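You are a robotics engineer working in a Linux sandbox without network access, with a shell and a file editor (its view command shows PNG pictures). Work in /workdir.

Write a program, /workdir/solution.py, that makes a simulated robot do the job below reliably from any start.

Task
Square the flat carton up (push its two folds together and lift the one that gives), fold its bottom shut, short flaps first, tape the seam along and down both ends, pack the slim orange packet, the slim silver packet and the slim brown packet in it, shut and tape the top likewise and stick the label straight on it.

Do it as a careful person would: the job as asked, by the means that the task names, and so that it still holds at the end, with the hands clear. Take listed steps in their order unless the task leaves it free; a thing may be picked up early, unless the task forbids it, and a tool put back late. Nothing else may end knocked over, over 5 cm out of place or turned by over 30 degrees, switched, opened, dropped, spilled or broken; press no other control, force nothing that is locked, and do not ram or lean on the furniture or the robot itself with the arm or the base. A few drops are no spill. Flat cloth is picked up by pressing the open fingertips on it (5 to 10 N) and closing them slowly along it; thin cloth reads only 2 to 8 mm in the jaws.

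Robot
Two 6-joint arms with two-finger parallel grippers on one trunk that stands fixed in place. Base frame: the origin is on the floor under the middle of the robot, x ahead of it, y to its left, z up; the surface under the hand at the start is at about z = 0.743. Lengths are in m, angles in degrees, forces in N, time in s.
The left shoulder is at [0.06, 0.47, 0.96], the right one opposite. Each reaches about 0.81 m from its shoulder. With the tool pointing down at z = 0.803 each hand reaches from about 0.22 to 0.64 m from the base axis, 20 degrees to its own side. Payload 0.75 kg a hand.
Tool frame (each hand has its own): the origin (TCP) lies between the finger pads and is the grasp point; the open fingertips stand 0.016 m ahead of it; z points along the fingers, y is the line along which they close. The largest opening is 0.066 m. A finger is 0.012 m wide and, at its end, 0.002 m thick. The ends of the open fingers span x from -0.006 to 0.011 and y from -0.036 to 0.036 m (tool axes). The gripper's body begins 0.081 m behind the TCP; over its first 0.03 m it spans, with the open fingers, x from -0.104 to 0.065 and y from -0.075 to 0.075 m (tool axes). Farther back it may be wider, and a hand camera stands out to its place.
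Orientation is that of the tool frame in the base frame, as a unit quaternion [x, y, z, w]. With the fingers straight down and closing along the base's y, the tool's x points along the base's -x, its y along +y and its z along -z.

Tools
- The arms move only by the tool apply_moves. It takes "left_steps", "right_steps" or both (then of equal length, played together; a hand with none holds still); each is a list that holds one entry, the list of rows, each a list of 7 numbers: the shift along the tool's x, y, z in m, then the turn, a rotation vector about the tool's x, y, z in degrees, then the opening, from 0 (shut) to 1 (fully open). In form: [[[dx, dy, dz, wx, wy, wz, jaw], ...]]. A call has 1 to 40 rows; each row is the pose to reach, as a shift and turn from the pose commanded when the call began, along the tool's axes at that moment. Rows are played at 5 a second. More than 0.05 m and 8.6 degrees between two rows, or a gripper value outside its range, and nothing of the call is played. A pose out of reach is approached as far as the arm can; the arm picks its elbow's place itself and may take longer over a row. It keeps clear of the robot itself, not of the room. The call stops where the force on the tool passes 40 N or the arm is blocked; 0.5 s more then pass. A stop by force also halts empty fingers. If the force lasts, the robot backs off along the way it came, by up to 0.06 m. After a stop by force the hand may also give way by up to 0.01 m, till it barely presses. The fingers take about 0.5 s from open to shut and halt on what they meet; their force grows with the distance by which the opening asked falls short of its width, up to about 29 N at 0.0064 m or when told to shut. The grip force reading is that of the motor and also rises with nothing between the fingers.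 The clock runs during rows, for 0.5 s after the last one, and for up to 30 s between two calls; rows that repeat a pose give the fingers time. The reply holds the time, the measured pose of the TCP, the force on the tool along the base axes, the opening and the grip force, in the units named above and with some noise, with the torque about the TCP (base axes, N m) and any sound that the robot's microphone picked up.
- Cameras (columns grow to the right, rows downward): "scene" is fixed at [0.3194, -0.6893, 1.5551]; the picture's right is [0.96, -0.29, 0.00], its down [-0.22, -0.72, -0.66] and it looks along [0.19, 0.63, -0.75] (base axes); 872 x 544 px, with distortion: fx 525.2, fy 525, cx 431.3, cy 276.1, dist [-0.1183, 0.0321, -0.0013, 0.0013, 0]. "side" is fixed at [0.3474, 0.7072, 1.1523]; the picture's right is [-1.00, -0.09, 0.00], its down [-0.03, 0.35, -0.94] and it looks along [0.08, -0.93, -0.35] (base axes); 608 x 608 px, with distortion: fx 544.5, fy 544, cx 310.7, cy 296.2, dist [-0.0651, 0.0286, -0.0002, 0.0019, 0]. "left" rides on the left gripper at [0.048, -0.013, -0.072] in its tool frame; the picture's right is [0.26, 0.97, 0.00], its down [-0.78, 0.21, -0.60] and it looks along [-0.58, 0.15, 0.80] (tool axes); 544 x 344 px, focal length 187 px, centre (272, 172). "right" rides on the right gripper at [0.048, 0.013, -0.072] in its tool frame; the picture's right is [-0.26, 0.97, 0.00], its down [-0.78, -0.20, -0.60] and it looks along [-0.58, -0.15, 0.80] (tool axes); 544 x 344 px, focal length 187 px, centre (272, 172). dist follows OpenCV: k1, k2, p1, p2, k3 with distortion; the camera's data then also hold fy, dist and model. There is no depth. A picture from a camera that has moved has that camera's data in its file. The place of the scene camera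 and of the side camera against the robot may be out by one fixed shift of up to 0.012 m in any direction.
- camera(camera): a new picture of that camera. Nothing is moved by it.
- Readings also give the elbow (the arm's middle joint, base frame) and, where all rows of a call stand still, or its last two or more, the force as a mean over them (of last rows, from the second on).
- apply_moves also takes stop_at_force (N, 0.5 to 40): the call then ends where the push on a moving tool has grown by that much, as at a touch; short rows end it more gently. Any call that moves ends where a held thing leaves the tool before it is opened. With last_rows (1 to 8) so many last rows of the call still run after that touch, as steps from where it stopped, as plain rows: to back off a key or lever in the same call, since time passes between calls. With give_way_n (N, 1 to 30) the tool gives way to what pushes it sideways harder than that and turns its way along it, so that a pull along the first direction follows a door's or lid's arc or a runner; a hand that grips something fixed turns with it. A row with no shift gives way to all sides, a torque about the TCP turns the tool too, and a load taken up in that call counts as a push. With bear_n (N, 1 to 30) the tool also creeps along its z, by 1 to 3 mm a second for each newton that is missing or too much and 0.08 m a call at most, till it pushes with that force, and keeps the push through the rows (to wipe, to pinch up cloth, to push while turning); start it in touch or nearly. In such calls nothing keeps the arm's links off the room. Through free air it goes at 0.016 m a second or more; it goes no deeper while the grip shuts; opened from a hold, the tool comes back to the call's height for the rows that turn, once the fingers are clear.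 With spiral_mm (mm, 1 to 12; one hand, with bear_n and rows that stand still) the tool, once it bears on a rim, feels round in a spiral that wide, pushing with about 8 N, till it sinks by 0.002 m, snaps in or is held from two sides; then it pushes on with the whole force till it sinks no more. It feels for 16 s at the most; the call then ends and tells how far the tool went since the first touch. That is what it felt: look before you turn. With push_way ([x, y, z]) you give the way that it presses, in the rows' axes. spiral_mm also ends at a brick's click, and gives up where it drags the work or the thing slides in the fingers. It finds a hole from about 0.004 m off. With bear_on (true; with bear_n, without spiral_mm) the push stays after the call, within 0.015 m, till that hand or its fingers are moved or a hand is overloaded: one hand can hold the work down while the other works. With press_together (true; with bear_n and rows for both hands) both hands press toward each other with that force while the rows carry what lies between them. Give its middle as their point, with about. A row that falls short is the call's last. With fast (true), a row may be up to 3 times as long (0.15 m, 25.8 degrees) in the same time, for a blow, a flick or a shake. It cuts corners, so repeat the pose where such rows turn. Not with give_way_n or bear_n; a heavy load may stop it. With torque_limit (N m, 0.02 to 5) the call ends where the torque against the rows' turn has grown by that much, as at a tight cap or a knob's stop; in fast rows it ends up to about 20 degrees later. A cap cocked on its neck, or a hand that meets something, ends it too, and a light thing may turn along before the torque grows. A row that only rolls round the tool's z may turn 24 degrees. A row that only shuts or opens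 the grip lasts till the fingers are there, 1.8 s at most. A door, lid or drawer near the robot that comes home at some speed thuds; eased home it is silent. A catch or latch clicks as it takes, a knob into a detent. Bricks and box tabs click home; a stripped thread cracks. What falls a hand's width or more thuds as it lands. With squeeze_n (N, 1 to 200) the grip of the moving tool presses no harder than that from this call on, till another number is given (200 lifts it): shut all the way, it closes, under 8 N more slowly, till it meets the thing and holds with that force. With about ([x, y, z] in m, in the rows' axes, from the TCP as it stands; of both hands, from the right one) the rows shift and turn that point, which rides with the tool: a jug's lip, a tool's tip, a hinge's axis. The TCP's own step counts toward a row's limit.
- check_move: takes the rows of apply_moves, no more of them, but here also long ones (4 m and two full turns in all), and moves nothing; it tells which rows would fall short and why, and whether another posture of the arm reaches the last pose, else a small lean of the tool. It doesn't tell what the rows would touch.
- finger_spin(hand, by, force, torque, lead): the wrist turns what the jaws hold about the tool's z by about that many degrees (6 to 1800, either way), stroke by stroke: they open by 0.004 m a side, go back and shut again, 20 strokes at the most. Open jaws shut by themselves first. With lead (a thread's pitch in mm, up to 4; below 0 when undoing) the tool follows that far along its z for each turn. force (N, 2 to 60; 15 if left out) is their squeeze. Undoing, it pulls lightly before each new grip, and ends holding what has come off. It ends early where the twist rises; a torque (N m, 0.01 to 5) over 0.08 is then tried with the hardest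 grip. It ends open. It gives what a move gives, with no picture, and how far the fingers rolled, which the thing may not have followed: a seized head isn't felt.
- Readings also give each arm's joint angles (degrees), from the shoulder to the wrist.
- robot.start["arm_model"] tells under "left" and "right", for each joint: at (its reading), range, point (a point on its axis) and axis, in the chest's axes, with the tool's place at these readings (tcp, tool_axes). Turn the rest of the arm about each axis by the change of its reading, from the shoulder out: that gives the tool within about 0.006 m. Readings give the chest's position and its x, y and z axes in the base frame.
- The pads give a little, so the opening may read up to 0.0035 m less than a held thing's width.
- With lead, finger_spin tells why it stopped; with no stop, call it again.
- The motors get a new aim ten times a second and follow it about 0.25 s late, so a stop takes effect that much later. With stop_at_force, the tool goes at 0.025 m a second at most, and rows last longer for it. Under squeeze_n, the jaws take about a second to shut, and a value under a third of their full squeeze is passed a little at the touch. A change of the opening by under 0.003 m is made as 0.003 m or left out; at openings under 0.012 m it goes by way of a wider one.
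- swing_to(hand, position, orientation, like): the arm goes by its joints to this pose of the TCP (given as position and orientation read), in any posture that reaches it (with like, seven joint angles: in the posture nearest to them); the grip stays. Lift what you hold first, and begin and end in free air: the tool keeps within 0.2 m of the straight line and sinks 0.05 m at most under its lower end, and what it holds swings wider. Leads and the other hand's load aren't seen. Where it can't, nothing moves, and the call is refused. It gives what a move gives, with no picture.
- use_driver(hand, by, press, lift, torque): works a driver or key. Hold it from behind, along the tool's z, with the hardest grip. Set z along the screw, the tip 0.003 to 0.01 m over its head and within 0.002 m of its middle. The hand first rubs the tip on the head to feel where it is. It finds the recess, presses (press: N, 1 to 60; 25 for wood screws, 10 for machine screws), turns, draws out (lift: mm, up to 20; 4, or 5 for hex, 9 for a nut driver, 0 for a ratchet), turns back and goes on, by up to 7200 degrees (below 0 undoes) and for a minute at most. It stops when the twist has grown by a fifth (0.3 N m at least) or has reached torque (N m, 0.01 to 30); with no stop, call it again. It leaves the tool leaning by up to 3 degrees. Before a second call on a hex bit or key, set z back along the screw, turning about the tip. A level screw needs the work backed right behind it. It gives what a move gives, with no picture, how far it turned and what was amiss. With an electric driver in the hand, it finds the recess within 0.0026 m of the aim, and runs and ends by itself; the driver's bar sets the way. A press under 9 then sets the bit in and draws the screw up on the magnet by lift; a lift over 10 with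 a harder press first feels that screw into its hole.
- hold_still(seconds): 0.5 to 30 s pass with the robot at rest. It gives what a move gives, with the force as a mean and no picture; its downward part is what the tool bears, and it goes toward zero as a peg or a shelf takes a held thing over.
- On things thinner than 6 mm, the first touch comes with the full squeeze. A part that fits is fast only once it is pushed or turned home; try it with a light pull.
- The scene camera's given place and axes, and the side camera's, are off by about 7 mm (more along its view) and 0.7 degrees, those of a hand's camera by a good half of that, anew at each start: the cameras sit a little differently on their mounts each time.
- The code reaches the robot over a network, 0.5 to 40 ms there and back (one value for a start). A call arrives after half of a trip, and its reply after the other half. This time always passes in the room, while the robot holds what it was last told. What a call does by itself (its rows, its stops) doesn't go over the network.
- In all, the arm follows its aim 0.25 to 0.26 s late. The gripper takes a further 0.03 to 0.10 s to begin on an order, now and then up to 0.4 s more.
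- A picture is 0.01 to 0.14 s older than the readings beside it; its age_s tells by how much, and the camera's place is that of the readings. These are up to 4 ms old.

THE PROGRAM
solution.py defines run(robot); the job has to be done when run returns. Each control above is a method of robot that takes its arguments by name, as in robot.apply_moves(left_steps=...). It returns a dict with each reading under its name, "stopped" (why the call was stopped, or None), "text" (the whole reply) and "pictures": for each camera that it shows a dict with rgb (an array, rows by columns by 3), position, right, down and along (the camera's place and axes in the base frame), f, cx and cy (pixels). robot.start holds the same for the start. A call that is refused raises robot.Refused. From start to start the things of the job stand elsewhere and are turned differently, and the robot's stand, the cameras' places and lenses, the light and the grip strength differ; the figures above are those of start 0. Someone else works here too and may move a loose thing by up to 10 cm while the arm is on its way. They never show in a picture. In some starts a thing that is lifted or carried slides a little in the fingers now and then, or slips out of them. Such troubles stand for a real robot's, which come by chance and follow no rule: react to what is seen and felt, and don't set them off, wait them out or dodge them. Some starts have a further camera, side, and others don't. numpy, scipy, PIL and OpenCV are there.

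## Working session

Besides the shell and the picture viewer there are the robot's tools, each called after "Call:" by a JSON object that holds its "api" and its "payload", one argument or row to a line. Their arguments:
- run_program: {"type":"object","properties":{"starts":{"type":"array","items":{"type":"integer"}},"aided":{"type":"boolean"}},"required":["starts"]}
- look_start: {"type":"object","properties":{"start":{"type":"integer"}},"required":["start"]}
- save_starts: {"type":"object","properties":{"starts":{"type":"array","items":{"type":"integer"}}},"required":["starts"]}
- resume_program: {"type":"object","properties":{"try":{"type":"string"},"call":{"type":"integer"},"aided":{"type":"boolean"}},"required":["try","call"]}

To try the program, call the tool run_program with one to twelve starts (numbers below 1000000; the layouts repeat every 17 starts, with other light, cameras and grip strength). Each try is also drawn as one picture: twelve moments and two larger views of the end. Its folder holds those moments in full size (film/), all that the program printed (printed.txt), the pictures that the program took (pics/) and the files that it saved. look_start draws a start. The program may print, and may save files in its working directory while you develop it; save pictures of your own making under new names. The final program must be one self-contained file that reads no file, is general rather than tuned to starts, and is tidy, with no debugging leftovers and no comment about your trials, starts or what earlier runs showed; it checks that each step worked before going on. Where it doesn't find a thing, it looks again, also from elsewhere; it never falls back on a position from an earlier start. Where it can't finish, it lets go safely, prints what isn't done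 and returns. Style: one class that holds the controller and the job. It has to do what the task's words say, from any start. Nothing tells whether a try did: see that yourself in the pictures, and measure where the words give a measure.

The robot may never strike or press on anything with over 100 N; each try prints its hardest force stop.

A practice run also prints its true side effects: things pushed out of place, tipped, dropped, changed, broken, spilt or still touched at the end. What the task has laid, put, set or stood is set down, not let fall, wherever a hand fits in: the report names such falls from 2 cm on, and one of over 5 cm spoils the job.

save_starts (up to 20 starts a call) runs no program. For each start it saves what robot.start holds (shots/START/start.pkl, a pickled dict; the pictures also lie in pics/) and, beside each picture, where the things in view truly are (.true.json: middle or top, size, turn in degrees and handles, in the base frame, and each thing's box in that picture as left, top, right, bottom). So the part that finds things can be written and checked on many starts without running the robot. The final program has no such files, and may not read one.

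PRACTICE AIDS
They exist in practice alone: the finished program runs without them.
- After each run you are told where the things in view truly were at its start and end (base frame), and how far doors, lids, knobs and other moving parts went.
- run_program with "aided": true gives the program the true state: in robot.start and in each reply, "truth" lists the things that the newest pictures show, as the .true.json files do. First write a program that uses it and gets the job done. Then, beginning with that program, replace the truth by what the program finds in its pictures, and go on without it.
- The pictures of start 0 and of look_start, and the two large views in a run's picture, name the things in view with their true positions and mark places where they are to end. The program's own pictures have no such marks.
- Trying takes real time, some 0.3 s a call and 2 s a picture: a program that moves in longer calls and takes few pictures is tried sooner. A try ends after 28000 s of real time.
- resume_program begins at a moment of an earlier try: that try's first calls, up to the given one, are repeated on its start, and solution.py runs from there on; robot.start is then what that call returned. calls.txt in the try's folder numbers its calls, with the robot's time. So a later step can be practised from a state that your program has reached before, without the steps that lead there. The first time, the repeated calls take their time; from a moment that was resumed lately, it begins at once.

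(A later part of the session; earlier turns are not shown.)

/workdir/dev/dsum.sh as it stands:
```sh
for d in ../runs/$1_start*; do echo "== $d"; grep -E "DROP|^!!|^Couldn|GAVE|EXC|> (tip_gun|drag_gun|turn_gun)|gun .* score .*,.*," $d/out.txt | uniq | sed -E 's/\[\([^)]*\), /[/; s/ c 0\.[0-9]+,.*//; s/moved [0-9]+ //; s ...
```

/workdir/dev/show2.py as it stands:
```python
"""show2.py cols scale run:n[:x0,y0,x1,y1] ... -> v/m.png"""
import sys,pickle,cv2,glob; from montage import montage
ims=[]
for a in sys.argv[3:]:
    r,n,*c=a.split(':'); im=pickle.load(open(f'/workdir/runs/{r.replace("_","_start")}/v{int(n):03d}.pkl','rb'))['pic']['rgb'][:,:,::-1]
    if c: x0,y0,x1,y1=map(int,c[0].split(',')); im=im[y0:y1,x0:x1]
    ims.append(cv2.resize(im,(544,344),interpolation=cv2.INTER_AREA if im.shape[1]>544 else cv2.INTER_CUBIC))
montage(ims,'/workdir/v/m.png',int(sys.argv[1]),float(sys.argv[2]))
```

Call:
{"api": "run_program", "payload": {
  "starts": [36,38,40,33],
  "aided": true
}}

```text
start 36: the program ran to its end; ended at 1204 s after 624 calls; force stops 2, the hardest at 56 N; side effects: none; picture: runs/076_start36/film.png
truly, at the start (base frame, m): flat carton middle [0.384, -0.075, 0.741], turned -68.0 degrees; slim orange packet middle [0.34, 0.137, 0.751], turned -22.0 degrees; flat carton inside top [0.343, -0.092, 0.828], turned -68.0 degrees; slim silver packet middle [0.35, 0.3, 0.751], turned 84.0 degrees; slim brown packet middle [0.492, 0.184, 0.751], turned 74.0 degrees; label middle [0.63, 0.228, 0.815], turned -118.0 degrees; flat carton left bottom flap middle [0.288, -0.077, 0.748], turned to 0.0 degrees (shut 90.0, open 0.0); flat carton left wall middle [0.371, -0.043, 0.748], turned to 2.0 degrees (shut 90.0, open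 0.0); flat carton front bottom flap middle [0.298, -0.111, 0.741], turned to 0.0 degrees (shut 90.0, open 0.0); flat carton left top flap middle [0.454, -0.009, 0.748], turned to 0.0 degrees (shut 90.0, open 0.0); flat carton front top flap middle [0.471, -0.04, 0.741], turned to 0.0 degrees (shut 90.0, open 0.0); label feeder middle [0.653, 0.215, 0.777], turned -118.0 degrees; flat carton back bottom flap middle [0.362, -0.268, 0.751], turned to 0.0 degrees (shut 90.0, open 0.0); flat carton back wall middle [0.449, -0.233, 0.751], turned to 178.0 degrees (shut 90.0, open 0.0); flat carton right bottom flap middle [0.379, -0.299, 0.744], turned to -0.0 degrees (shut 90.0, open 0.0); flat carton right wall middle [0.462, -0.265, 0.744], turned to 2.0 degrees (shut 90.0, open 0.0)
truly, at the end (base frame, m): flat carton middle [0.456, 0.0, 0.876], turned 155.0 degrees; slim orange packet middle [0.34, 0.137, 0.751], turned -22.0 degrees; flat carton inside top [0.419, -0.078, 0.921], turned 155.0 degrees; slim silver packet middle [0.35, 0.3, 0.751], turned 84.0 degrees; slim brown packet middle [0.492, 0.184, 0.751], turned 74.0 degrees; label middle [0.63, 0.228, 0.815], turned -118.0 degrees; red tape gun middle [0.517, -0.489, 0.768], turned 14.0 degrees; block holder middle [0.401, -0.726, 0.749], turned -3.0 degrees; flat carton front bottom flap middle [0.455, 0.0, 0.97], turned to 1.2 degrees (shut 90.0, open 0.0); flat carton right bottom flap middle [0.305, -0.026, 0.966], turned to -0.0 degrees (shut 90.0, open 0.0); flat carton right wall middle [0.305, -0.026, 0.876], turned to 86.9 degrees (shut 90.0, open 0.0); printing block middle [0.445, -0.849, 0.762], turned -90.0 degrees; printing block middle [0.532, -0.854, 0.762], turned -97.0 degrees; printing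 block middle [0.357, -0.844, 0.762], turned -102.0 degrees; flat carton back wall middle [0.375, -0.154, 0.876], turned to 93.1 degrees (shut 90.0, open 0.0); flat carton back bottom flap middle [0.375, -0.153, 0.97], turned to 0.2 degrees (shut 90.0, open 0.0)
truly, parts that move: flat carton left bottom flap turns from 90 (shut) to 0 (open) degrees: 0 at the start, 0 to 0.1 on the way, 0.1 at the end; flat carton left wall turns from 90 (shut) to 0 (open) degrees: 2 at the start, 2 to 135 on the way, 86.9 at the end; flat carton front bottom flap turns from 90 (shut) to 0 (open) degrees: 0 at the start, 0 to 1.3 on the way, 1.2 at the end; flat carton left top flap turns from 90 (shut) to 0 (open) degrees: 0 at the start, 0 to 0 on the way, 0 at the end; flat carton front top flap turns from 90 (shut) to 0 (open) degrees: 0 at the start, 0 to 0.8 on the way, 0.8 at the end; flat carton back bottom flap turns from 90 (shut) to 0 (open) degrees: 0 at the start, -1.6 to 0.2 on the way, 0.2 at the end; flat carton back wall turns from 90 (shut) to 0 (open) degrees: 178 at the start, 45 to 178 on the way, 93.1 at the end; flat carton right bottom flap turns from 90 (shut) to 0 (open) degrees: -0 at the start, -0 to -0 on the way, -0 at the end

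start 38: the program ran to its end; ended at 1054 s after 475 calls; force stops 0; side effects: none; picture: runs/076_start38/film.png
truly, at the start (base frame, m): flat carton middle [0.454, -0.017, 0.749], turned -66.0 degrees; slim orange packet middle [0.348, 0.196, 0.759], turned -87.0 degrees; flat carton inside top [0.413, -0.035, 0.836], turned -66.0 degrees; slim silver packet middle [0.43, 0.217, 0.759], turned -98.0 degrees; slim brown packet middle [0.553, 0.296, 0.759], turned 82.0 degrees; label middle [0.659, 0.256, 0.823], turned -78.0 degrees; flat carton left bottom flap middle [0.357, -0.021, 0.756], turned to 0.0 degrees (shut 90.0, open 0.0); flat carton front bottom flap middle [0.368, -0.055, 0.749], turned to 0.0 degrees (shut 90.0, open 0.0); flat carton left wall middle [0.439, 0.015, 0.756], turned to 2.0 degrees (shut 90.0, open 0.0); flat carton back bottom flap middle [0.438, -0.21, 0.759], turned to 0.0 degrees (shut 90.0, open 0.0); flat carton left top flap middle [0.521, 0.052, 0.756], turned to 0.0 degrees (shut 90.0, open 0.0); flat carton front top flap middle [0.539, 0.022, 0.749], turned to 0.0 degrees (shut 90.0, open 0.0); flat carton back wall middle [0.523, -0.172, 0.759], turned to 178.0 degrees (shut 90.0, open 0.0); flat carton right bottom flap middle [0.456, -0.24, 0.752], turned to -0.0 degrees (shut 90.0, open 0.0); flat carton right wall middle [0.538, -0.204, 0.752], turned to 2.0 degrees (shut 90.0, open 0.0); flat carton back top flap middle [0.609, -0.133, 0.759], turned to 0.0 degrees (shut 90.0, open 0.0)
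truly, at the end (base frame, m): flat carton middle [0.474, -0.004, 0.884], turned 156.0 degrees; slim orange packet middle [0.348, 0.196, 0.759], turned -87.0 degrees; flat carton inside top [0.439, -0.083, 0.929], turned 156.0 degrees; slim silver packet middle [0.43, 0.217, 0.759], turned -98.0 degrees; slim brown packet middle [0.553, 0.296, 0.759], turned 82.0 degrees; label middle [0.659, 0.256, 0.823], turned -78.0 degrees; flat carton back bottom flap middle [0.377, -0.148, 0.978], turned to -0.0 degrees (shut 90.0, open 0.0); flat carton back wall middle [0.377, -0.148, 0.884], turned to 100.3 degrees (shut 90.0, open 0.0); flat carton left bottom flap middle [0.537, -0.125, 0.974], turned to 0.0 degrees (shut 90.0, open 0.0); flat carton right bottom flap middle [0.314, -0.026, 0.974], turned to -0.1 degrees (shut 90.0, open 0.0); flat carton left wall middle [0.537, -0.125, 0.884], turned to 79.7 degrees (shut 90.0, open 0.0); flat carton front bottom flap middle [0.474, -0.004, 0.978], turned to 1.2 degrees (shut 90.0, open 0.0); flat carton right wall middle [0.314, -0.026, 0.884], turned to 79.7 degrees (shut 90.0, open 0.0); flat carton back top flap middle [0.377, -0.148, 0.79], turned to 0.2 degrees (shut 90.0, open 0.0); flat carton left top flap middle [0.537, -0.125, 0.794], turned to 0.5 degrees (shut 90.0, open 0.0); flat carton right top flap middle [0.314, -0.026, 0.794], turned to -0.0 degrees (shut 90.0, open 0.0)
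truly, parts that move: flat carton left bottom flap turns from 90 (shut) to 0 (open) degrees: 0 at the start, 0 to 0 on the way, 0 at the end; flat carton front bottom flap turns from 90 (shut) to 0 (open) degrees: 0 at the start, 0 to 1.3 on the way, 1.2 at the end; flat carton left wall turns from 90 (shut) to 0 (open) degrees: 2 at the start, 2 to 135 on the way, 79.7 at the end; flat carton back bottom flap turns from 90 (shut) to 0 (open) degrees: 0 at the start, -0.8 to 0.4 on the way, -0 at the end; flat carton left top flap turns from 90 (shut) to 0 (open) degrees: 0 at the start, 0 to 0.5 on the way, 0.5 at the end; flat carton front top flap turns from 90 (shut) to 0 (open) degrees: 0 at the start, 0 to 1.2 on the way, 0.8 at the end; flat carton back wall turns from 90 (shut) to 0 (open) degrees: 178 at the start, 45 to 178 on the way, 100.3 at the end; flat carton right bottom flap turns from 90 (shut) to 0 (open) degrees: -0 at the start, -0.1 to -0 on the way, -0.1 at the end

start 40: the program ran to its end; ended at 575 s after 302 calls; force stops 1, the hardest at 40 N; side effects: none; picture: runs/076_start40/film.png
truly, at the start (base frame, m): flat carton middle [0.418, -0.152, 0.739], turned -90.0 degrees; slim orange packet middle [0.304, 0.125, 0.749], turned -91.0 degrees; flat carton inside top [0.373, -0.152, 0.826], turned -90.0 degrees; slim silver packet middle [0.389, 0.121, 0.749], turned -93.0 degrees; slim brown packet middle [0.474, 0.117, 0.749], turned -95.0 degrees; label middle [0.565, 0.128, 0.812], turned -93.0 degrees; flat carton front bottom flap middle [0.324, -0.152, 0.739], turned to 0.0 degrees (shut 90.0, open 0.0); flat carton left bottom flap middle [0.328, -0.117, 0.746], turned to 0.0 degrees (shut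 90.0, open 0.0); flat carton left wall middle [0.418, -0.117, 0.746], turned to 2.0 degrees (shut 90.0, open 0.0); label feeder middle [0.591, 0.127, 0.775], turned -93.0 degrees; flat carton back bottom flap middle [0.323, -0.322, 0.749], turned to 0.0 degrees (shut 90.0, open 0.0); flat carton back wall middle [0.417, -0.322, 0.749], turned to 178.0 degrees (shut 90.0, open 0.0); flat carton left top flap middle [0.508, -0.117, 0.746], turned to 0.0 degrees (shut 90.0, open 0.0); flat carton front top flap middle [0.512, -0.152, 0.739], turned to 0.0 degrees (shut 90.0, open 0.0); flat carton right bottom flap middle [0.327, -0.357, 0.742], turned to -0.0 degrees (shut 90.0, open 0.0); flat carton right wall middle [0.417, -0.357, 0.742], turned to 2.0 degrees (shut 90.0, open 0.0)
truly, at the end (base frame, m): flat carton middle [0.46, -0.011, 0.874], turned 154.0 degrees; slim orange packet middle [0.304, 0.125, 0.749], turned -91.0 degrees; flat carton inside top [0.422, -0.089, 0.918], turned 154.0 degrees; slim silver packet middle [0.389, 0.121, 0.749], turned -93.0 degrees; slim brown packet middle [0.474, 0.117, 0.749], turned -95.0 degrees; label middle [0.565, 0.128, 0.812], turned -93.0 degrees; flat carton back bottom flap middle [0.379, -0.164, 0.967], turned to 0.4 degrees (shut 90.0, open 0.0); flat carton back wall middle [0.379, -0.165, 0.874], turned to 92.0 degrees (shut 90.0, open 0.0); flat carton left bottom flap middle [0.529, -0.141, 0.964], turned to 0.0 degrees (shut 90.0, open 0.0); flat carton right bottom flap middle [0.31, -0.035, 0.964], turned to -0.0 degrees (shut 90.0, open 0.0); flat carton left wall middle [0.529, -0.141, 0.874], turned to 88.0 degrees (shut 90.0, open 0.0); flat carton front bottom flap middle [0.46, -0.012, 0.967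], turned to 1.3 degrees (shut 90.0, open 0.0); flat carton right wall middle [0.31, -0.035, 0.874], turned to 88.0 degrees (shut 90.0, open 0.0); flat carton back top flap middle [0.379, -0.165, 0.78], turned to 0.0 degrees (shut 90.0, open 0.0); flat carton left top flap middle [0.529, -0.141, 0.784], turned to 0.0 degrees (shut 90.0, open 0.0); flat carton right top flap middle [0.31, -0.035, 0.784], turned to -0.0 degrees (shut 90.0, open 0.0)
truly, parts that move: flat carton front bottom flap turns from 90 (shut) to 0 (open) degrees: 0 at the start, 0 to 1.3 on the way, 1.3 at the end; flat carton left bottom flap turns from 90 (shut) to 0 (open) degrees: 0 at the start, 0 to 0 on the way, 0 at the end; flat carton left wall turns from 90 (shut) to 0 (open) degrees: 2 at the start, 2 to 135 on the way, 88 at the end; flat carton back bottom flap turns from 90 (shut) to 0 (open) degrees: 0 at the start, 0 to 0.5 on the way, 0.4 at the end; flat carton back wall turns from 90 (shut) to 0 (open) degrees: 178 at the start, 45 to 178 on the way, 92 at the end; flat carton left top flap turns from 90 (shut) to 0 (open) degrees: 0 at the start, 0 to 0 on the way, 0 at the end; flat carton front top flap turns from 90 (shut) to 0 (open) degrees: 0 at the start, 0 to 1.1 on the way, 1.1 at the end; flat carton right bottom flap turns from 90 (shut) to 0 (open) degrees: -0 at the start, -0 to -0 on the way, -0 at the end

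start 33: the program ran to its end; ended at 1420 s after 741 calls; force stops 0; side effects: none; picture: runs/076_start33/film.png
truly, at the start (base frame, m): flat carton middle [0.492, -0.123, 0.749], turned -95.0 degrees; slim orange packet middle [0.395, 0.132, 0.758], turned -93.0 degrees; flat carton inside top [0.448, -0.119, 0.835], turned -95.0 degrees; slim silver packet middle [0.48, 0.124, 0.758], turned -95.0 degrees; slim brown packet middle [0.563, 0.218, 0.758], turned 84.0 degrees; label middle [0.655, 0.123, 0.822], turned -95.0 degrees; flat carton left bottom flap middle [0.406, -0.08, 0.756], turned to 0.0 degrees (shut 90.0, open 0.0); flat carton front bottom flap middle [0.399, -0.115, 0.749], turned to 0.0 degrees (shut 90.0, open 0.0); flat carton back bottom flap middle [0.384, -0.284, 0.758], turned to 0.0 degrees (shut 90.0, open 0.0); flat carton left wall middle [0.496, -0.088, 0.756], turned to 2.0 degrees (shut 90.0, open 0.0); label feeder middle [0.681, 0.121, 0.784], turned -95.0 degrees; flat carton right bottom flap middle [0.385, -0.319, 0.752], turned to -0.0 degrees (shut 90.0, open 0.0); flat carton back wall middle [0.477, -0.292, 0.758], turned to 178.0 degrees (shut 90.0, open 0.0); flat carton right wall middle [0.474, -0.327, 0.752], turned to 2.0 degrees (shut 90.0, open 0.0); flat carton left top flap middle [0.585, -0.096, 0.756], turned to 0.0 degrees (shut 90.0, open 0.0)
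truly, at the end (base frame, m): flat carton middle [0.466, -0.001, 0.883], turned 155.0 degrees; slim orange packet middle [0.395, 0.132, 0.758], turned -93.0 degrees; flat carton inside top [0.43, -0.08, 0.928], turned 155.0 degrees; slim silver packet middle [0.48, 0.124, 0.758], turned -95.0 degrees; slim brown packet middle [0.563, 0.218, 0.758], turned 84.0 degrees; label middle [0.655, 0.123, 0.822], turned -95.0 degrees; red tape gun middle [0.468, -0.551, 0.776], turned 5.0 degrees; block holder middle [0.441, -0.811, 0.757], turned -5.0 degrees; flat carton front bottom flap middle [0.465, -0.002, 0.977], turned to 1.3 degrees (shut 90.0, open 0.0); flat carton right bottom flap middle [0.317, -0.028, 0.973], turned to -0.0 degrees (shut 90.0, open 0.0); flat carton right wall middle [0.317, -0.028, 0.883], turned to 88.4 degrees (shut 90.0, open 0.0); printing block middle [0.393, -0.927, 0.77], turned -104.0 degrees; printing block middle [0.305, -0.919, 0.77], turned -89.0 degrees; printing block middle [0.481, -0.935, 0.77], turned -92.0 degrees; flat carton front top flap middle [0.465, -0.001, 0.79], turned to 1.0 degrees (shut 90.0, open 0.0); flat carton right top flap middle [0.317, -0.028, 0.793], turned to -0.0 degrees (shut 90.0, open 0.0)
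truly, parts that move: flat carton left bottom flap turns from 90 (shut) to 0 (open) degrees: 0 at the start, 0 to 0 on the way, 0 at the end; flat carton front bottom flap turns from 90 (shut) to 0 (open) degrees: 0 at the start, 0 to 1.3 on the way, 1.3 at the end; flat carton back bottom flap turns from 90 (shut) to 0 (open) degrees: 0 at the start, -0.9 to 0.1 on the way, 0.1 at the end; flat carton left wall turns from 90 (shut) to 0 (open) degrees: 2 at the start, 2 to 135 on the way, 88.4 at the end; flat carton right bottom flap turns from 90 (shut) to 0 (open) degrees: -0 at the start, -0 to -0 on the way, -0 at the end; flat carton back wall turns from 90 (shut) to 0 (open) degrees: 178 at the start, 45 to 178 on the way, 91.6 at the end; flat carton right wall turns from 90 (shut) to 0 (open) degrees: 2 at the start, 2 to 135 on the way, 88.4 at the end; flat carton left top flap turns from 90 (shut) to 0 (open) degrees: 0 at the start, 0 to 0 on the way, 0 at the end
```

```bash
cd /workdir/dev; sh dsum.sh 076
```

```text
== ../runs/076_start33
DROP 190 0.58 [0.521, -0.408, 0.776] 34.0 0
DROP 240 0.73 [0.611, -0.452, 0.776] 115.0 0
DROP 293 0.87 [0.557, -0.483, 0.774] 175.0 176
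  gun 303 err -0,1 0.6 0.00,0.54,0.06,0.03 128 tilt 175
  > turn_gun_over [(-0.065, 20, -15, 180)] r@1188 q6 room 1.0 0.0
!! 354 ['take_gun:1241', 'lift:580', 'move:510']
 cycle: stopped in row 7 (right hand): the held thing left the tool; the commanded pose is now the measured one
DROP 411 0.08 [0.405, -0.468, 0.774] 6.0 176
  gun 421 err 0,-2 1.7 0.19,0.66,0.30,0.34 155 tilt 176
  > turn_gun_over [(-0.065, 0, 0, 180)] room 1.0 1.0
DROP 489 0.73 [0.611, -0.436, 0.776] 100.0 0
!! 522 ['take_gun:1241', 'lift:580', 'move:510']
 cycle: stopped in row 7 (right hand): the held thing left the tool; the commanded pose is now the measured one
  gun 539 err 1,2 -0.6 0.15,0.59,0.24,0.31 167 tilt 176
  > turn_gun_over [(-0.065, 0, 0, 180)] room 1.0 1.0
!! 590 ['take_gun:1241', 'lift:580', 'move:510']
 cycle: stopped in row 6 (right hand): the held thing left the tool; the commanded pose is now the measured one
DROP 644 0.3 [0.308, -0.523, 0.774] 125.0 176
  gun 654 err -3,-0 0.8 0.05,0.30,0.07,0.07 68 tilt 176
  > turn_gun_over [(-0.065, 0, 0, 180)] room 1.0 1.0
DROP 719 0.6 [0.627, -0.512, 0.776] 95.0 0
== ../runs/076_start36
DROP 189 0.07 [0.301, -0.458, 0.767] 55.0 175
  gun 199 err -0,6 -1.8 0.03,0.25,0.05,0.05 79 tilt 175
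  > turn_gun_over [(-0.065, 20, -30, 0)] r@1188 obst room 1.0 0.2
!! 206 ['bring_gun:1232', 'turn_gun_over:1186', 'grasp_gun:1167', 'settle:545']
 cycle: a pose was out of reach
!! 209 ['recover:605', 'rise:565', 'travel:528']
 draw back: a pose was out of reach
!! 210 ['recover:602', 'press:534']
 draw back: stopped in row 2 (right hand): the force on the tool passed its limit at 56 N (the readings are from after the stop); 
!! 213 ['recover:605', 'rise:565', 'travel:528']
 draw back: a pose was out of reach
  gun 223 err 4,-0 -1.5 0.02,0.13,0.06,0.03 65 tilt 178
  > turn_gun_over [(-0.065, 0, 0, 180)] room 1.0 1.0
!! 224 ['bring_gun:1232', 'turn_gun_over:1186', 'grasp_gun:1163', 'travel:528']
 cycle: stopped in row 15 (right hand): the force on the tool passed its limit at 46 N (the readings are from after the stop); the
  gun 240 err 1,-0 0.6 0.03,0.36,0.11,0.07 111 tilt 174
  > turn_gun_over [(-0.065, 0, 0, 180)] room 1.0 1.0
DROP 302 0.12 [0.493, -0.597, 0.772] 83.0 4
DROP 351 0.89 [0.63, -0.367, 0.768] 132.0 0
DROP 402 0.06 [0.336, -0.455, 0.767] 41.0 176
  gun 412 err -0,2 -0.5 0.04,0.30,0.11,0.09 90 tilt 176
  > turn_gun_over [(-0.065, 0, -15, 180)] room 1.0 1.0
DROP 475 0.58 [0.644, -0.357, 0.768] 99.0 0
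DROP 525 0.09 [0.369, -0.505, 0.767] 88.0 176
  gun 535 err -2,1 1.5 0.03,0.23,0.07,0.08 95 tilt 176
  > turn_gun_over [(-0.065, 0, 0, 180)] room 1.0 1.0
DROP 600 0.89 [0.619, -0.323, 0.768] 127.0 0
== ../runs/076_start38
DROP 191 0.97 [0.663, -0.279, 0.777] 169.0 0
DROP 258 0.89 [0.551, -0.347, 1.011] 121.0 91
  gun 268 err 5,-4 2.4 0.02,0.32,0.00,-0.00 144 tilt 174
  > turn_gun_over [(-0.065, 20, -30, 180)] r@1166 q2 room 1.0 -1.4
  > drag_gun [10, 10] room 1.0 1.0
  gun 283 err 3,0 2.7 0.02,0.39,0.00,0.00 151 tilt 176
  > turn_gun_over [(-0.065, 0, -15, 180)] r@1188 q6 room 1.0 -0.3
  > drag_gun [10, 10] room 1.0 1.0
  gun 298 err 3,-0 1.1 0.03,0.46,0.00,0.00 156 tilt 176
  > turn_gun_over [(-0.065, 0, -15, 180)] r@1188 q6 room 1.0 -0.2
!! 304 ['bring_gun:1232', 'turn_gun_over:1188', 'move:508', 'solve:431']
 cycle: the right hand can't get there
  gun 320 err 4,0 0.6 0.01,0.42,0.05,0.06 127 tilt 176
  > turn_gun_over [(-0.065, 0, -15, 180)] r@1188 q6 room 1.0 -0.3
  > drag_gun [10, 10] room 1.0 1.0
  gun 335 err 3,1 0.3 0.03,0.50,0.09,0.06 154 tilt 176
  > turn_gun_over [(-0.065, 0, 0, 180)] r@1188 q6 room 1.0 -0.6
  > drag_gun [10, 10] room 1.0 1.0
  gun 350 err 3,1 0.5 0.04,0.47,0.08,0.09 150 tilt 176
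  > turn_gun_over [(-0.065, 0, 0, 180)] r@1188 q6 room 1.0 -0.6
  > drag_gun [10, 10] room 1.0 1.0
  gun 365 err 3,1 0.2 0.04,0.43,0.10,0.06 150 tilt 176
  > turn_gun_over [(-0.065, 0, 0, 180)] r@1188 q6 room 1.0 -0.6
  > drag_gun [10, 10] room 1.0 1.0
!! 370 ['bring_gun:1235']
 cycle: the tape gun won't come to its place
  gun 386 err 2,-2 1.8 0.02,0.41,0.09,0.05 164 tilt 176
  > turn_gun_over [(-0.065, 0, 0, 180)] r@1188 q6 room 1.0 -0.4
  > drag_gun [10, 10] room 1.0 1.0
  gun 401 err 3,-2 2.5 0.05,0.37,0.07,0.07 154 tilt 176
  > turn_gun_over [(-0.065, 0, 0, 180)] r@1188 q6 room 1.0 -0.2
!! 407 ['bring_gun:1232', 'turn_gun_over:1188', 'move:508', 'solve:431']
 cycle: the right hand can't get there
  gun 423 err 3,-0 1.6 0.01,0.47,0.05,0.08 147 tilt 176
  > turn_gun_over [(-0.065, 0, 0, 180)] r@1188 q6 room 1.0 -0.3
  > drag_gun [10, 10] room 1.0 1.0
  gun 438 err 4,1 0.8 0.01,0.41,0.00,0.00 156 tilt 176
  > turn_gun_over [(-0.065, 0, 0, 180)] r@1188 q6 room 1.0 -0.2
!! 446 ['bring_gun:1232', 'turn_gun_over:1188', 'move:508', 'solve:431']
 cycle: the right hand can't get there
  gun 462 err 3,-1 1.4 0.01,0.53,0.12,0.12 140 tilt 176
  > turn_gun_over [(-0.065, 0, 0, 180)] r@1188 q6 room 1.0 -0.1
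!! 469 ['bring_gun:1232', 'turn_gun_over:1188', 'move:508', 'solve:431']
 cycle: the right hand can't get there
GAVE UP
== ../runs/076_start40
  gun 151 err 10,-3 1.7 0.67,0.24,0.08,0.30 264 tilt 0
DROP 191 0.84 [0.62, -0.488, 0.786] 126.0 90
  gun 201 err -4,-27 1.3 0.03,0.17,0.17,0.42 303 tilt 90
  > tip_gun [(0, 0, -30, 180)] room 1.0 0.6
!! 205 ['bring_gun:1232', 'tip_gun:1210', 'grasp_gun:1166', 'move:510']
 cycle: stopped in row 9 (right hand): the force on the tool passed its limit at 40 N (the readings are from after the stop); the 
  gun 221 err -4,-27 1.0 0.17,0.23,0.26,0.56 330 tilt 90
  > tip_gun [(0, 0, -30, 180)] room 1.0 0.6
!! 229 ['bring_gun:1232', 'tip_gun:1210', 'grasp_gun:1169']
 cycle: the fingers missed the gun's handle
  gun 245 err -2,-29 1.7 0.09,0.14,0.14,0.29 285 tilt 90
  > tip_gun [(0, 0, -30, 180)] room 1.0 0.6
!! 253 ['bring_gun:1232', 'tip_gun:1210', 'grasp_gun:1169']
 cycle: the fingers missed the gun's handle
  gun 269 err -1,-28 1.8 0.07,0.17,0.16,0.37 284 tilt 90
  > tip_gun [(0, 0, -30, 180)] room 1.0 0.6
!! 272 ['bring_gun:1232', 'tip_gun:1210', 'grasp_gun:1164', 'find_gun:1136']
 cycle: the tape gun isn't in sight
  gun 288 err -1,-28 1.5 0.15,0.20,0.31,0.51 321 tilt 90
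  > tip_gun [(0, 0, -30, 180)] room 1.0 0.6
!! 296 ['bring_gun:1232', 'tip_gun:1210', 'grasp_gun:1169']
 cycle: the fingers missed the gun's handle
GAVE UP
```

```bash
cd /workdir/dev; ./L 076_40 201 206 200; ./L 076_40 221 230 200; ./py show2.py 2 1.3 076_40:203 076_40:204 076_40:223 076_40:224
```

```text
202 grasp_gun:1163 travel | r e -0,0,1 F -5,-0,-1 w53 | c 0.460,-0.011,0.874 y154 t90 w88 b0,-0,1,0 t0,-0,1,0
205 grasp_gun:1166 move | r e 1,2,20 F -1,1,0 w53 | c 0.460,-0.011,0.874 y154 t90 w88 b0,-0,1,0 t0,-0,1,0 stopped in row 9 (right hand): the force on the tool passed its limit at 40 N (the readings ar
206 recover:602 press | l e 0,-1,1 F 1,-1,-0 w66 | r e 1,0,2 F 0,0,-2 w53 | c 0.460,-0.011,0.874 y154 t90 w88 b0,-0,1,0 t0,-0,1,0
222 grasp_gun:1163 travel | r e -1,0,2 F -5,-1,-1 w53 | c 0.460,-0.011,0.874 y154 t90 w88 b0,-0,1,0 t0,-0,1,0
225 grasp_gun:1166 move | r e 3,1,18 F -7,3,20 w53 | c 0.460,-0.011,0.874 y154 t90 w88 b0,-0,1,0 t0,-0,1,0
226 grasp_gun:1167 settle | r e 3,3,6 F -6,1,15 w53 | c 0.460,-0.011,0.874 y154 t90 w88 b0,-0,1,0 t0,-0,1,0
227 grasp_gun:1167 settle | r e 3,2,6 F -5,2,18 w53 | c 0.460,-0.011,0.874 y154 t90 w88 b0,-0,1,0 t0,-0,1,0
228 grasp_gun:1167 settle | r e 3,2,7 F -2,2,18 w53 | c 0.460,-0.011,0.874 y154 t90 w88 b0,-0,1,0 t0,-0,1,0
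229 grasp_gun:1168 grip | r e 3,1,6 F -3,1,20 w43 | c 0.460,-0.011,0.874 y154 t90 w88 b0,-0,1,0 t0,-0,1,0
230 recover:602 press | l e -1,0,-0 F -2,-1,-2 w66 | r e 0,-0,1 F -1,-1,2 w43 | c 0.460,-0.011,0.874 y154 t90 w88 b0,-0,1,0 t0,-0,1,0
```

View /workdir/v/m.png

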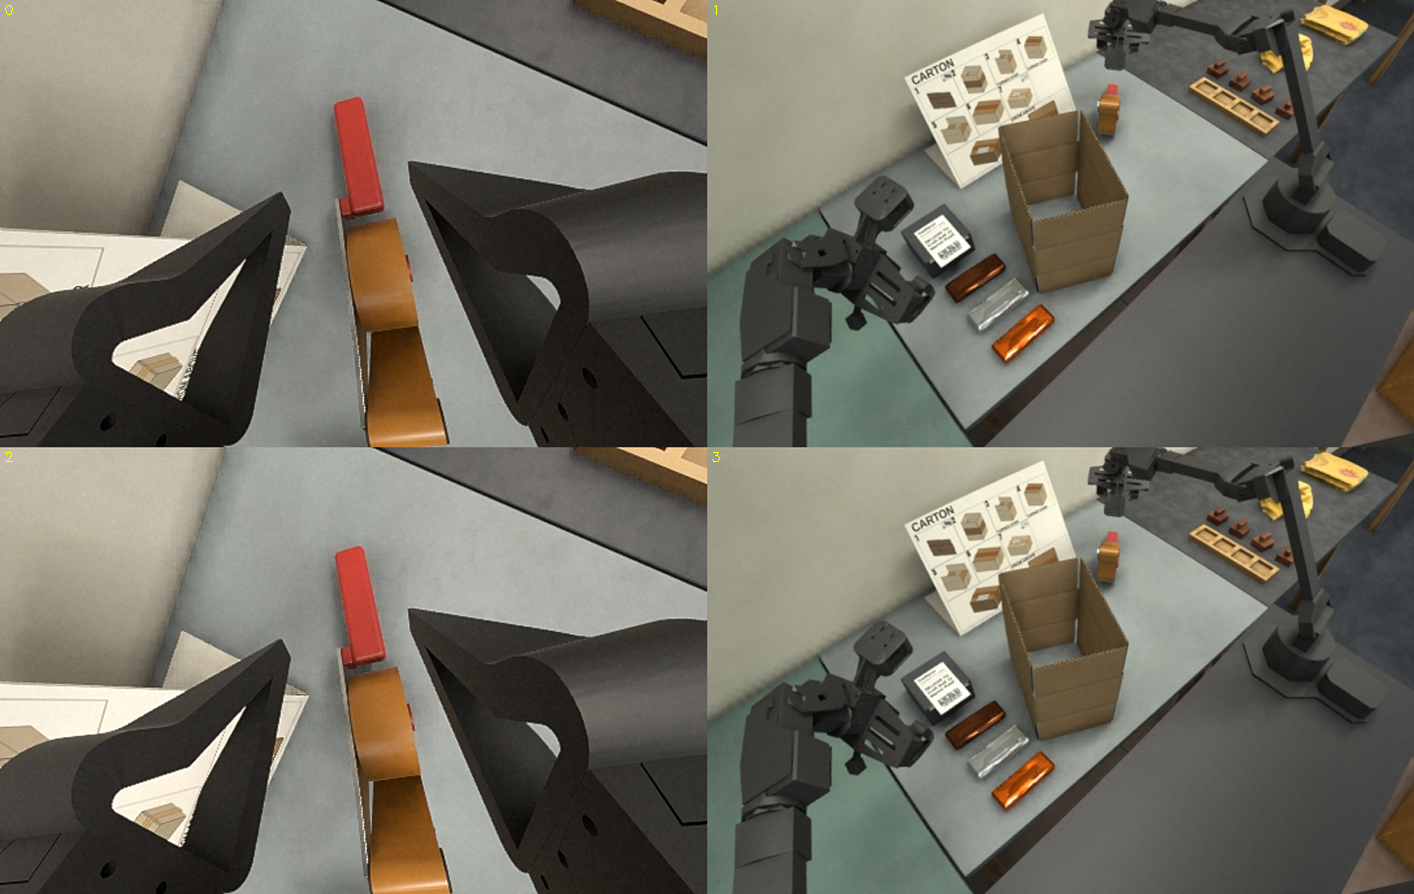

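```bash
cd /workdir/dev; ./L 076_36 200 226 260 | cut -c1-100,150-400; grep -n "out of reach" ../runs/076_start36/out.txt | head -5 | cut -c1-600; cat devrun.py | sed -n 1,60p
```

```text
200 grasp_gun:1163 travel | r e 17,9,5 F -0,0,1 w53 | c 0.456,0.000,0.876 y155 t90 w87 b0,-0,1,0 t0,
201 grasp_gun:1163 travel | r e -1,1,-1 F -0,0,2 w53 | c 0.456,0.000,0.876 y155 t90 w87 b0,-0,1,0 t0
204 grasp_gun:1166 move | r e 0,-1,3 F -1,1,19 w52 | c 0.456,0.000,0.876 y155 t90 w87 b0,-0,1,0 t0,-
205 grasp_gun:1167 settle | r e 1,-1,3 F -0,1,28 w51 | c 0.456,0.000,0.876 y155 t90 w87 b0,-0,1,0 t0
206 grasp_gun:1167 settle | r e 0,-1,3 F 3,-1,32 w51 | c 0.456,0.000,0.876 y155 t90 w87 b0,-0,1,0 t0r as the arm can: row 1 (row 1: the arm would meet the robot's body; short by 0.003 m and 0.0 degrees)
207 recover:602 press | l e 0,0,0 F 0,-0,-0 w66 | r e -1,1,0 F 0,2,3 w52 | c 0.456,0.000,0.876 y155 
208 recover:604 grip | r e -4,4,2 F -5,7,9 w63 | c 0.456,0.000,0.876 y155 t90 w87 b0,-0,1,0 t0,-0,1,
209 rise:565 travel | l e 0,0,0 F 0,-1,-0 w66 | r e 1,0,-235 F 0,-0,-2 w66 | c 0.456,0.000,0.876 y15each, approached as far as the arm can: row 1 (row 1: the arm would meet the robot's body; short by 0.018 m and
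210 recover:602 press | l e 0,0,0 F 0,0,0 w66 | r e -0,0,-7 F 1,4,4 w65 | c 0.456,0.000,0.876 y155 tt hand): the force on the tool passed its limit at 56 N (the readings are from after the stop); the commanded p
211 recover:602 press | l e 0,-1,2 F 0,0,-1 w66 | r e 0,0,3 F 1,0,-1 w66 | c 0.456,0.000,0.876 y155 
212 recover:604 grip | r e 0,-0,3 F 1,1,-2 w66 | c 0.456,0.000,0.876 y155 t90 w87 b0,-0,1,0 t0,-0,1,
213 rise:565 travel | l e 0,-1,2 F -1,1,-2 w66 | r e 2,-1,-233 F 2,-1,-3 w66 | c 0.456,0.000,0.876 y reach, approached as far as the arm can: row 1 (row 1: the arm would meet the robot's body; short by 0.023 m a
214 look_from:624 travel | r e -3,-3,-243 F -2,-0,0 w66 | c 0.456,0.000,0.876 y155 t90 w87 b0,-0,1,0
215 look_from:626 wait | c 0.456,0.000,0.876 y155 t90 w87 b0,-0,1,0 t0,-0,1,0
217 look_from:624 travel | r e -2,4,-236 F -2,1,-1 w66 | c 0.456,0.000,0.876 y155 t90 w87 b0,-0,1,0 
218 look_from:626 wait | c 0.456,0.000,0.876 y155 t90 w87 b0,-0,1,0 t0,-0,1,0
220 look_from:624 travel | r e -4,2,-239 F -4,0,1 w66 | c 0.456,0.000,0.876 y155 t90 w87 b0,-0,1,0 t
221 look_from:626 wait | c 0.456,0.000,0.876 y155 t90 w87 b0,-0,1,0 t0,-0,1,0
224 grasp_gun:1163 travel | r e 74,38,-145 F 1,-1,1 w56 | c 0.456,0.000,0.876 y155 t90 w87 b0,-0,1,0rce on the tool passed its limit at 46 N (the readings are from after the stop); the commanded pose is now the 
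225 recover:602 press | l e 1,-0,2 F -1,0,-1 w66 | r e 0,0,0 F 2,-1,-4 w56 | c 0.456,0.000,0.876 y15
226 recover:604 grip | r e 1,1,1 F 1,-0,-2 w66 | c 0.456,0.000,0.876 y155 t90 w87 b0,-0,1,0 t0,-0,1,
34:   >> 206 grasp_gun:1167 settle right hand out of reach, approached as far as the arm can: row 1 (row 1: the arm would meet the robot's body; short by 0.003 m and 0.0 degrees)
36:Couldn't cycle: a pose was out of reach
37:   >> 209 rise:565 travel right hand out of reach, approached as far as the arm can: row 1 (row 1: the arm would meet the robot's body; short by 0.018 m and 1.0 degrees)
39:Couldn't draw back: a pose was out of reach
43:   >> 213 rise:565 travel right hand out of reach, approached as far as the arm can: row 1 (row 1: the arm would meet the robot's body; short by 0.023 m and 2.0 degrees)
"""dev wrapper round sol.CartonPacker: logging, truth comparison, checkpoints"""
import sys,os,re,pickle,time,traceback,types; sys.path.insert(0,'/workdir/dev')
import numpy as np
src=open('/workdir/dev/sol.py').read(); sol=types.ModuleType('sol'); exec(compile(src,'/workdir/dev/sol.py','exec'),sol.__dict__); globals().update({k:v for k,v in sol.__dict__.items() if k[0]!='_' and k!='run'})
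np.set_printoptions(precision=3,suppress=True,linewidth=200,legacy='1.25')
f0=lambda a,k=0:','.join('%.*f'%(k,x) for x in a)
class Dev(CartonPacker):
    def __init__(s,robot,state=None):
        CartonPacker.__init__(s,robot); s.n=0; s.T={}
        if state: s.__dict__.update(pickle.load(open('/workdir/runs/%s/state_%d.pkl'%state,'rb')))
        s.fake=robot.__class__.__name__=='Fake'; s.note(robot.start); globals()['logf']=open('log.txt','w',buffering=1); open('sol_used.py','w').write(src)
    def note(s,r):
        for t in r.get('truth') or []: s.T[t['name']]=t
    def save(s,tag=''):
        pickle.dump({k:v for k,v in s.__dict__.items() if k not in('robot','reading','logf','fake') and not callable(v)},open(f'state_{s.n}.pkl','wb')); print('CK',s.n,tag,'t',s.reading['time_s'],s.ang())
    def ang(s):
        T=s.T
        if 'flat carton' not in T: return ''
        g=lambda n:'%.0f'%T['flat carton '+n]['now'] if 'flat carton '+n in T else '?'; t=T['flat carton']
        return f"c {f0(t['centre'],3)} y{t['yaw']:.0f} t{t['tilt']} w{g('left wall')} "+' '.join(e[0]+','.join(g(f'{n} {e} flap') for n in('left','right','front','back')) for e in('bottom','top'))
    def call(s,control,**kw):
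        if s.room: return s.reading
        s.n+=1; r=CartonPacker.call(s,control,**kw); s.note(r)
        st=[f for f in traceback.extract_stack() if f.filename.endswith('sol.py') and f.name not in('play','call','<listcomp>')]
        where=' '.join(f'{f.name}:{f.lineno}' for f in st[-2:-1])+' '+(st[-1].name if st else '')
        extra=[l for l in r['text'].split('\n') if not re.match(r'(left_|right_|chest|time_s|taken|stops so far|(left|right) joints allow)',l)]
        if control=='camera':
            pickle.dump(dict(name=kw['camera'],pic=r['pictures'][kw['camera']],reading={k:v for k,v in s.reading.items() if k not in('pictures','truth')},T=dict(s.T),cal=(s.zero_error,s.mount_error,s.cast)),open(f'v{s.n:03d}.pkl','wb')) if not s.fake else 0
            print(s.n,where,kw['camera'],file=logf)
        else:
            print(s.n,where,*[f"| {h[0]} e {f0((s.tool(h)-s.goal(h))[:3,3]*1000)} F {f0(r[h+'_wrist_force'])} w{s.width(h)*1000:.0f}" for h in HANDS if h+'_steps' in kw],'|',s.ang(),*extra,file=logf)
        for l in extra:
            if 'heard: rip' not in l: print('   >>',s.n,where,l[:200])
        return r
    def order(s,h,q):
        T=CartonPacker.order(s,h,q); return tool_pose(h,q) if s.fake else T
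    def rehearse(s,step,options,*a):
        f=step.__func__; twins=[]
        def g(self,*b): self.why={}; f(self,*b); twins.append(self)
        c,r=CartonPacker.rehearse(s,types.MethodType(g,s),options,*a); T={h:twins[list(options).index(c[h])] for h in HANDS}
        print('  >',f.__name__,*[x for x in a if np.ndim(x)==0],list(c.values()),*[T[h].why[h] for h in HANDS if T[h].room[h]<.5],'room',*['%.1f'%T[h].room[h] for h in HANDS]); return c,r
    def blame(s,h,t):
        s.why[h]='%s@%s %s'%(h[0],[f.lineno for f in traceback.extract_stack() if f.filename.endswith('sol.py') and f.name not in('move','travel','solve','play','press','settle','grip')][-1],t)
    def solve(s,h,T):
        old=s.room and s.room[h]; q=CartonPacker.solve(s,h,T)
        if s.room and s.room[h]<old: s.blame(h,'far')
        return q
    def play(s,paths,**k):
        old=s.room and dict(s.room); CartonPacker.play(s,paths,**k)
        for h in paths if s.room else []:
            if s.room[h]<min(old[h],.5):
                q=min(paths[h],key=lambda q:s.room_at(h,q)); m=np.minimum(q-s.zero_error[h]-JOINT_MIN,JOINT_MAX-q+s.zero_error[h])/JOINT_SPARE
                s.blame(h,'jump' if s.room_at(h,q)>s.room[h]+1e-6 else f'q{m.argmin()+1}' if m.min()<s.room[h]+1e-6 else 'obst')
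    def true_box(s):
        t=s.T['flat carton']; F=pose([*t['centre'][:2],s.box[2,3]],turn(Z,t['yaw']))
        return min([shift(*s.offset[:2])@F@shift(0,k*.0865)@turn(Z,a) for k in(-1,1) for a in(0,180)],key=lambda B:gap(B,s.box)[0]+gap(B,s.box)[1]/1000)
    def find_box(s):
        if s.fake or s.room: return 0
        s.best=-1; d=CartonPacker.find_box(s); B=s.true_box(); print('  box',s.n,'moved %.0f'%(d*1000),'err',f0((s.box-B)[:2,3]*1000),'%.1f'%(heading(s.box)-heading(B)),'score %.2f'%s.best,'at',f0(s.box[:2,3],3),round(heading(s.box))); return d
    def adjust(s,flat,views):
```

```bash
cd /workdir/dev; grep -h "out of reach" ../runs/076_start36/log.txt | sed 's/.*right hand out/out/' | cut -c1-700; grep -l "out of reach" ../runs/0[67]*/log.txt; grep -h "out of reach" ../runs/0[0-6]*/log.txt ../runs/0[0-6]*/out.txt 2>/dev/null| sed 's/.*hand out/out/' | cut -c1-400 | tail -4
```

```text
out of reach, approached as far as the arm can: row 1 (row 1: the arm would meet the robot's body; short by 0.003 m and 0.0 degrees)
out of reach, approached as far as the arm can: row 1 (row 1: the arm would meet the robot's body; short by 0.018 m and 1.0 degrees)
out of reach, approached as far as the arm can: row 1 (row 1: the arm would meet the robot's body; short by 0.023 m and 2.0 degrees)
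../runs/074_start36/log.txt
../runs/076_start36/log.txt
Couldn't shut and tape the top: the work is out of reach
Couldn't shut and tape the top: the work is out of reach
Couldn't shut and tape the top: the work is out of reach
Couldn't shut and tape the top: the work is out of reach
```

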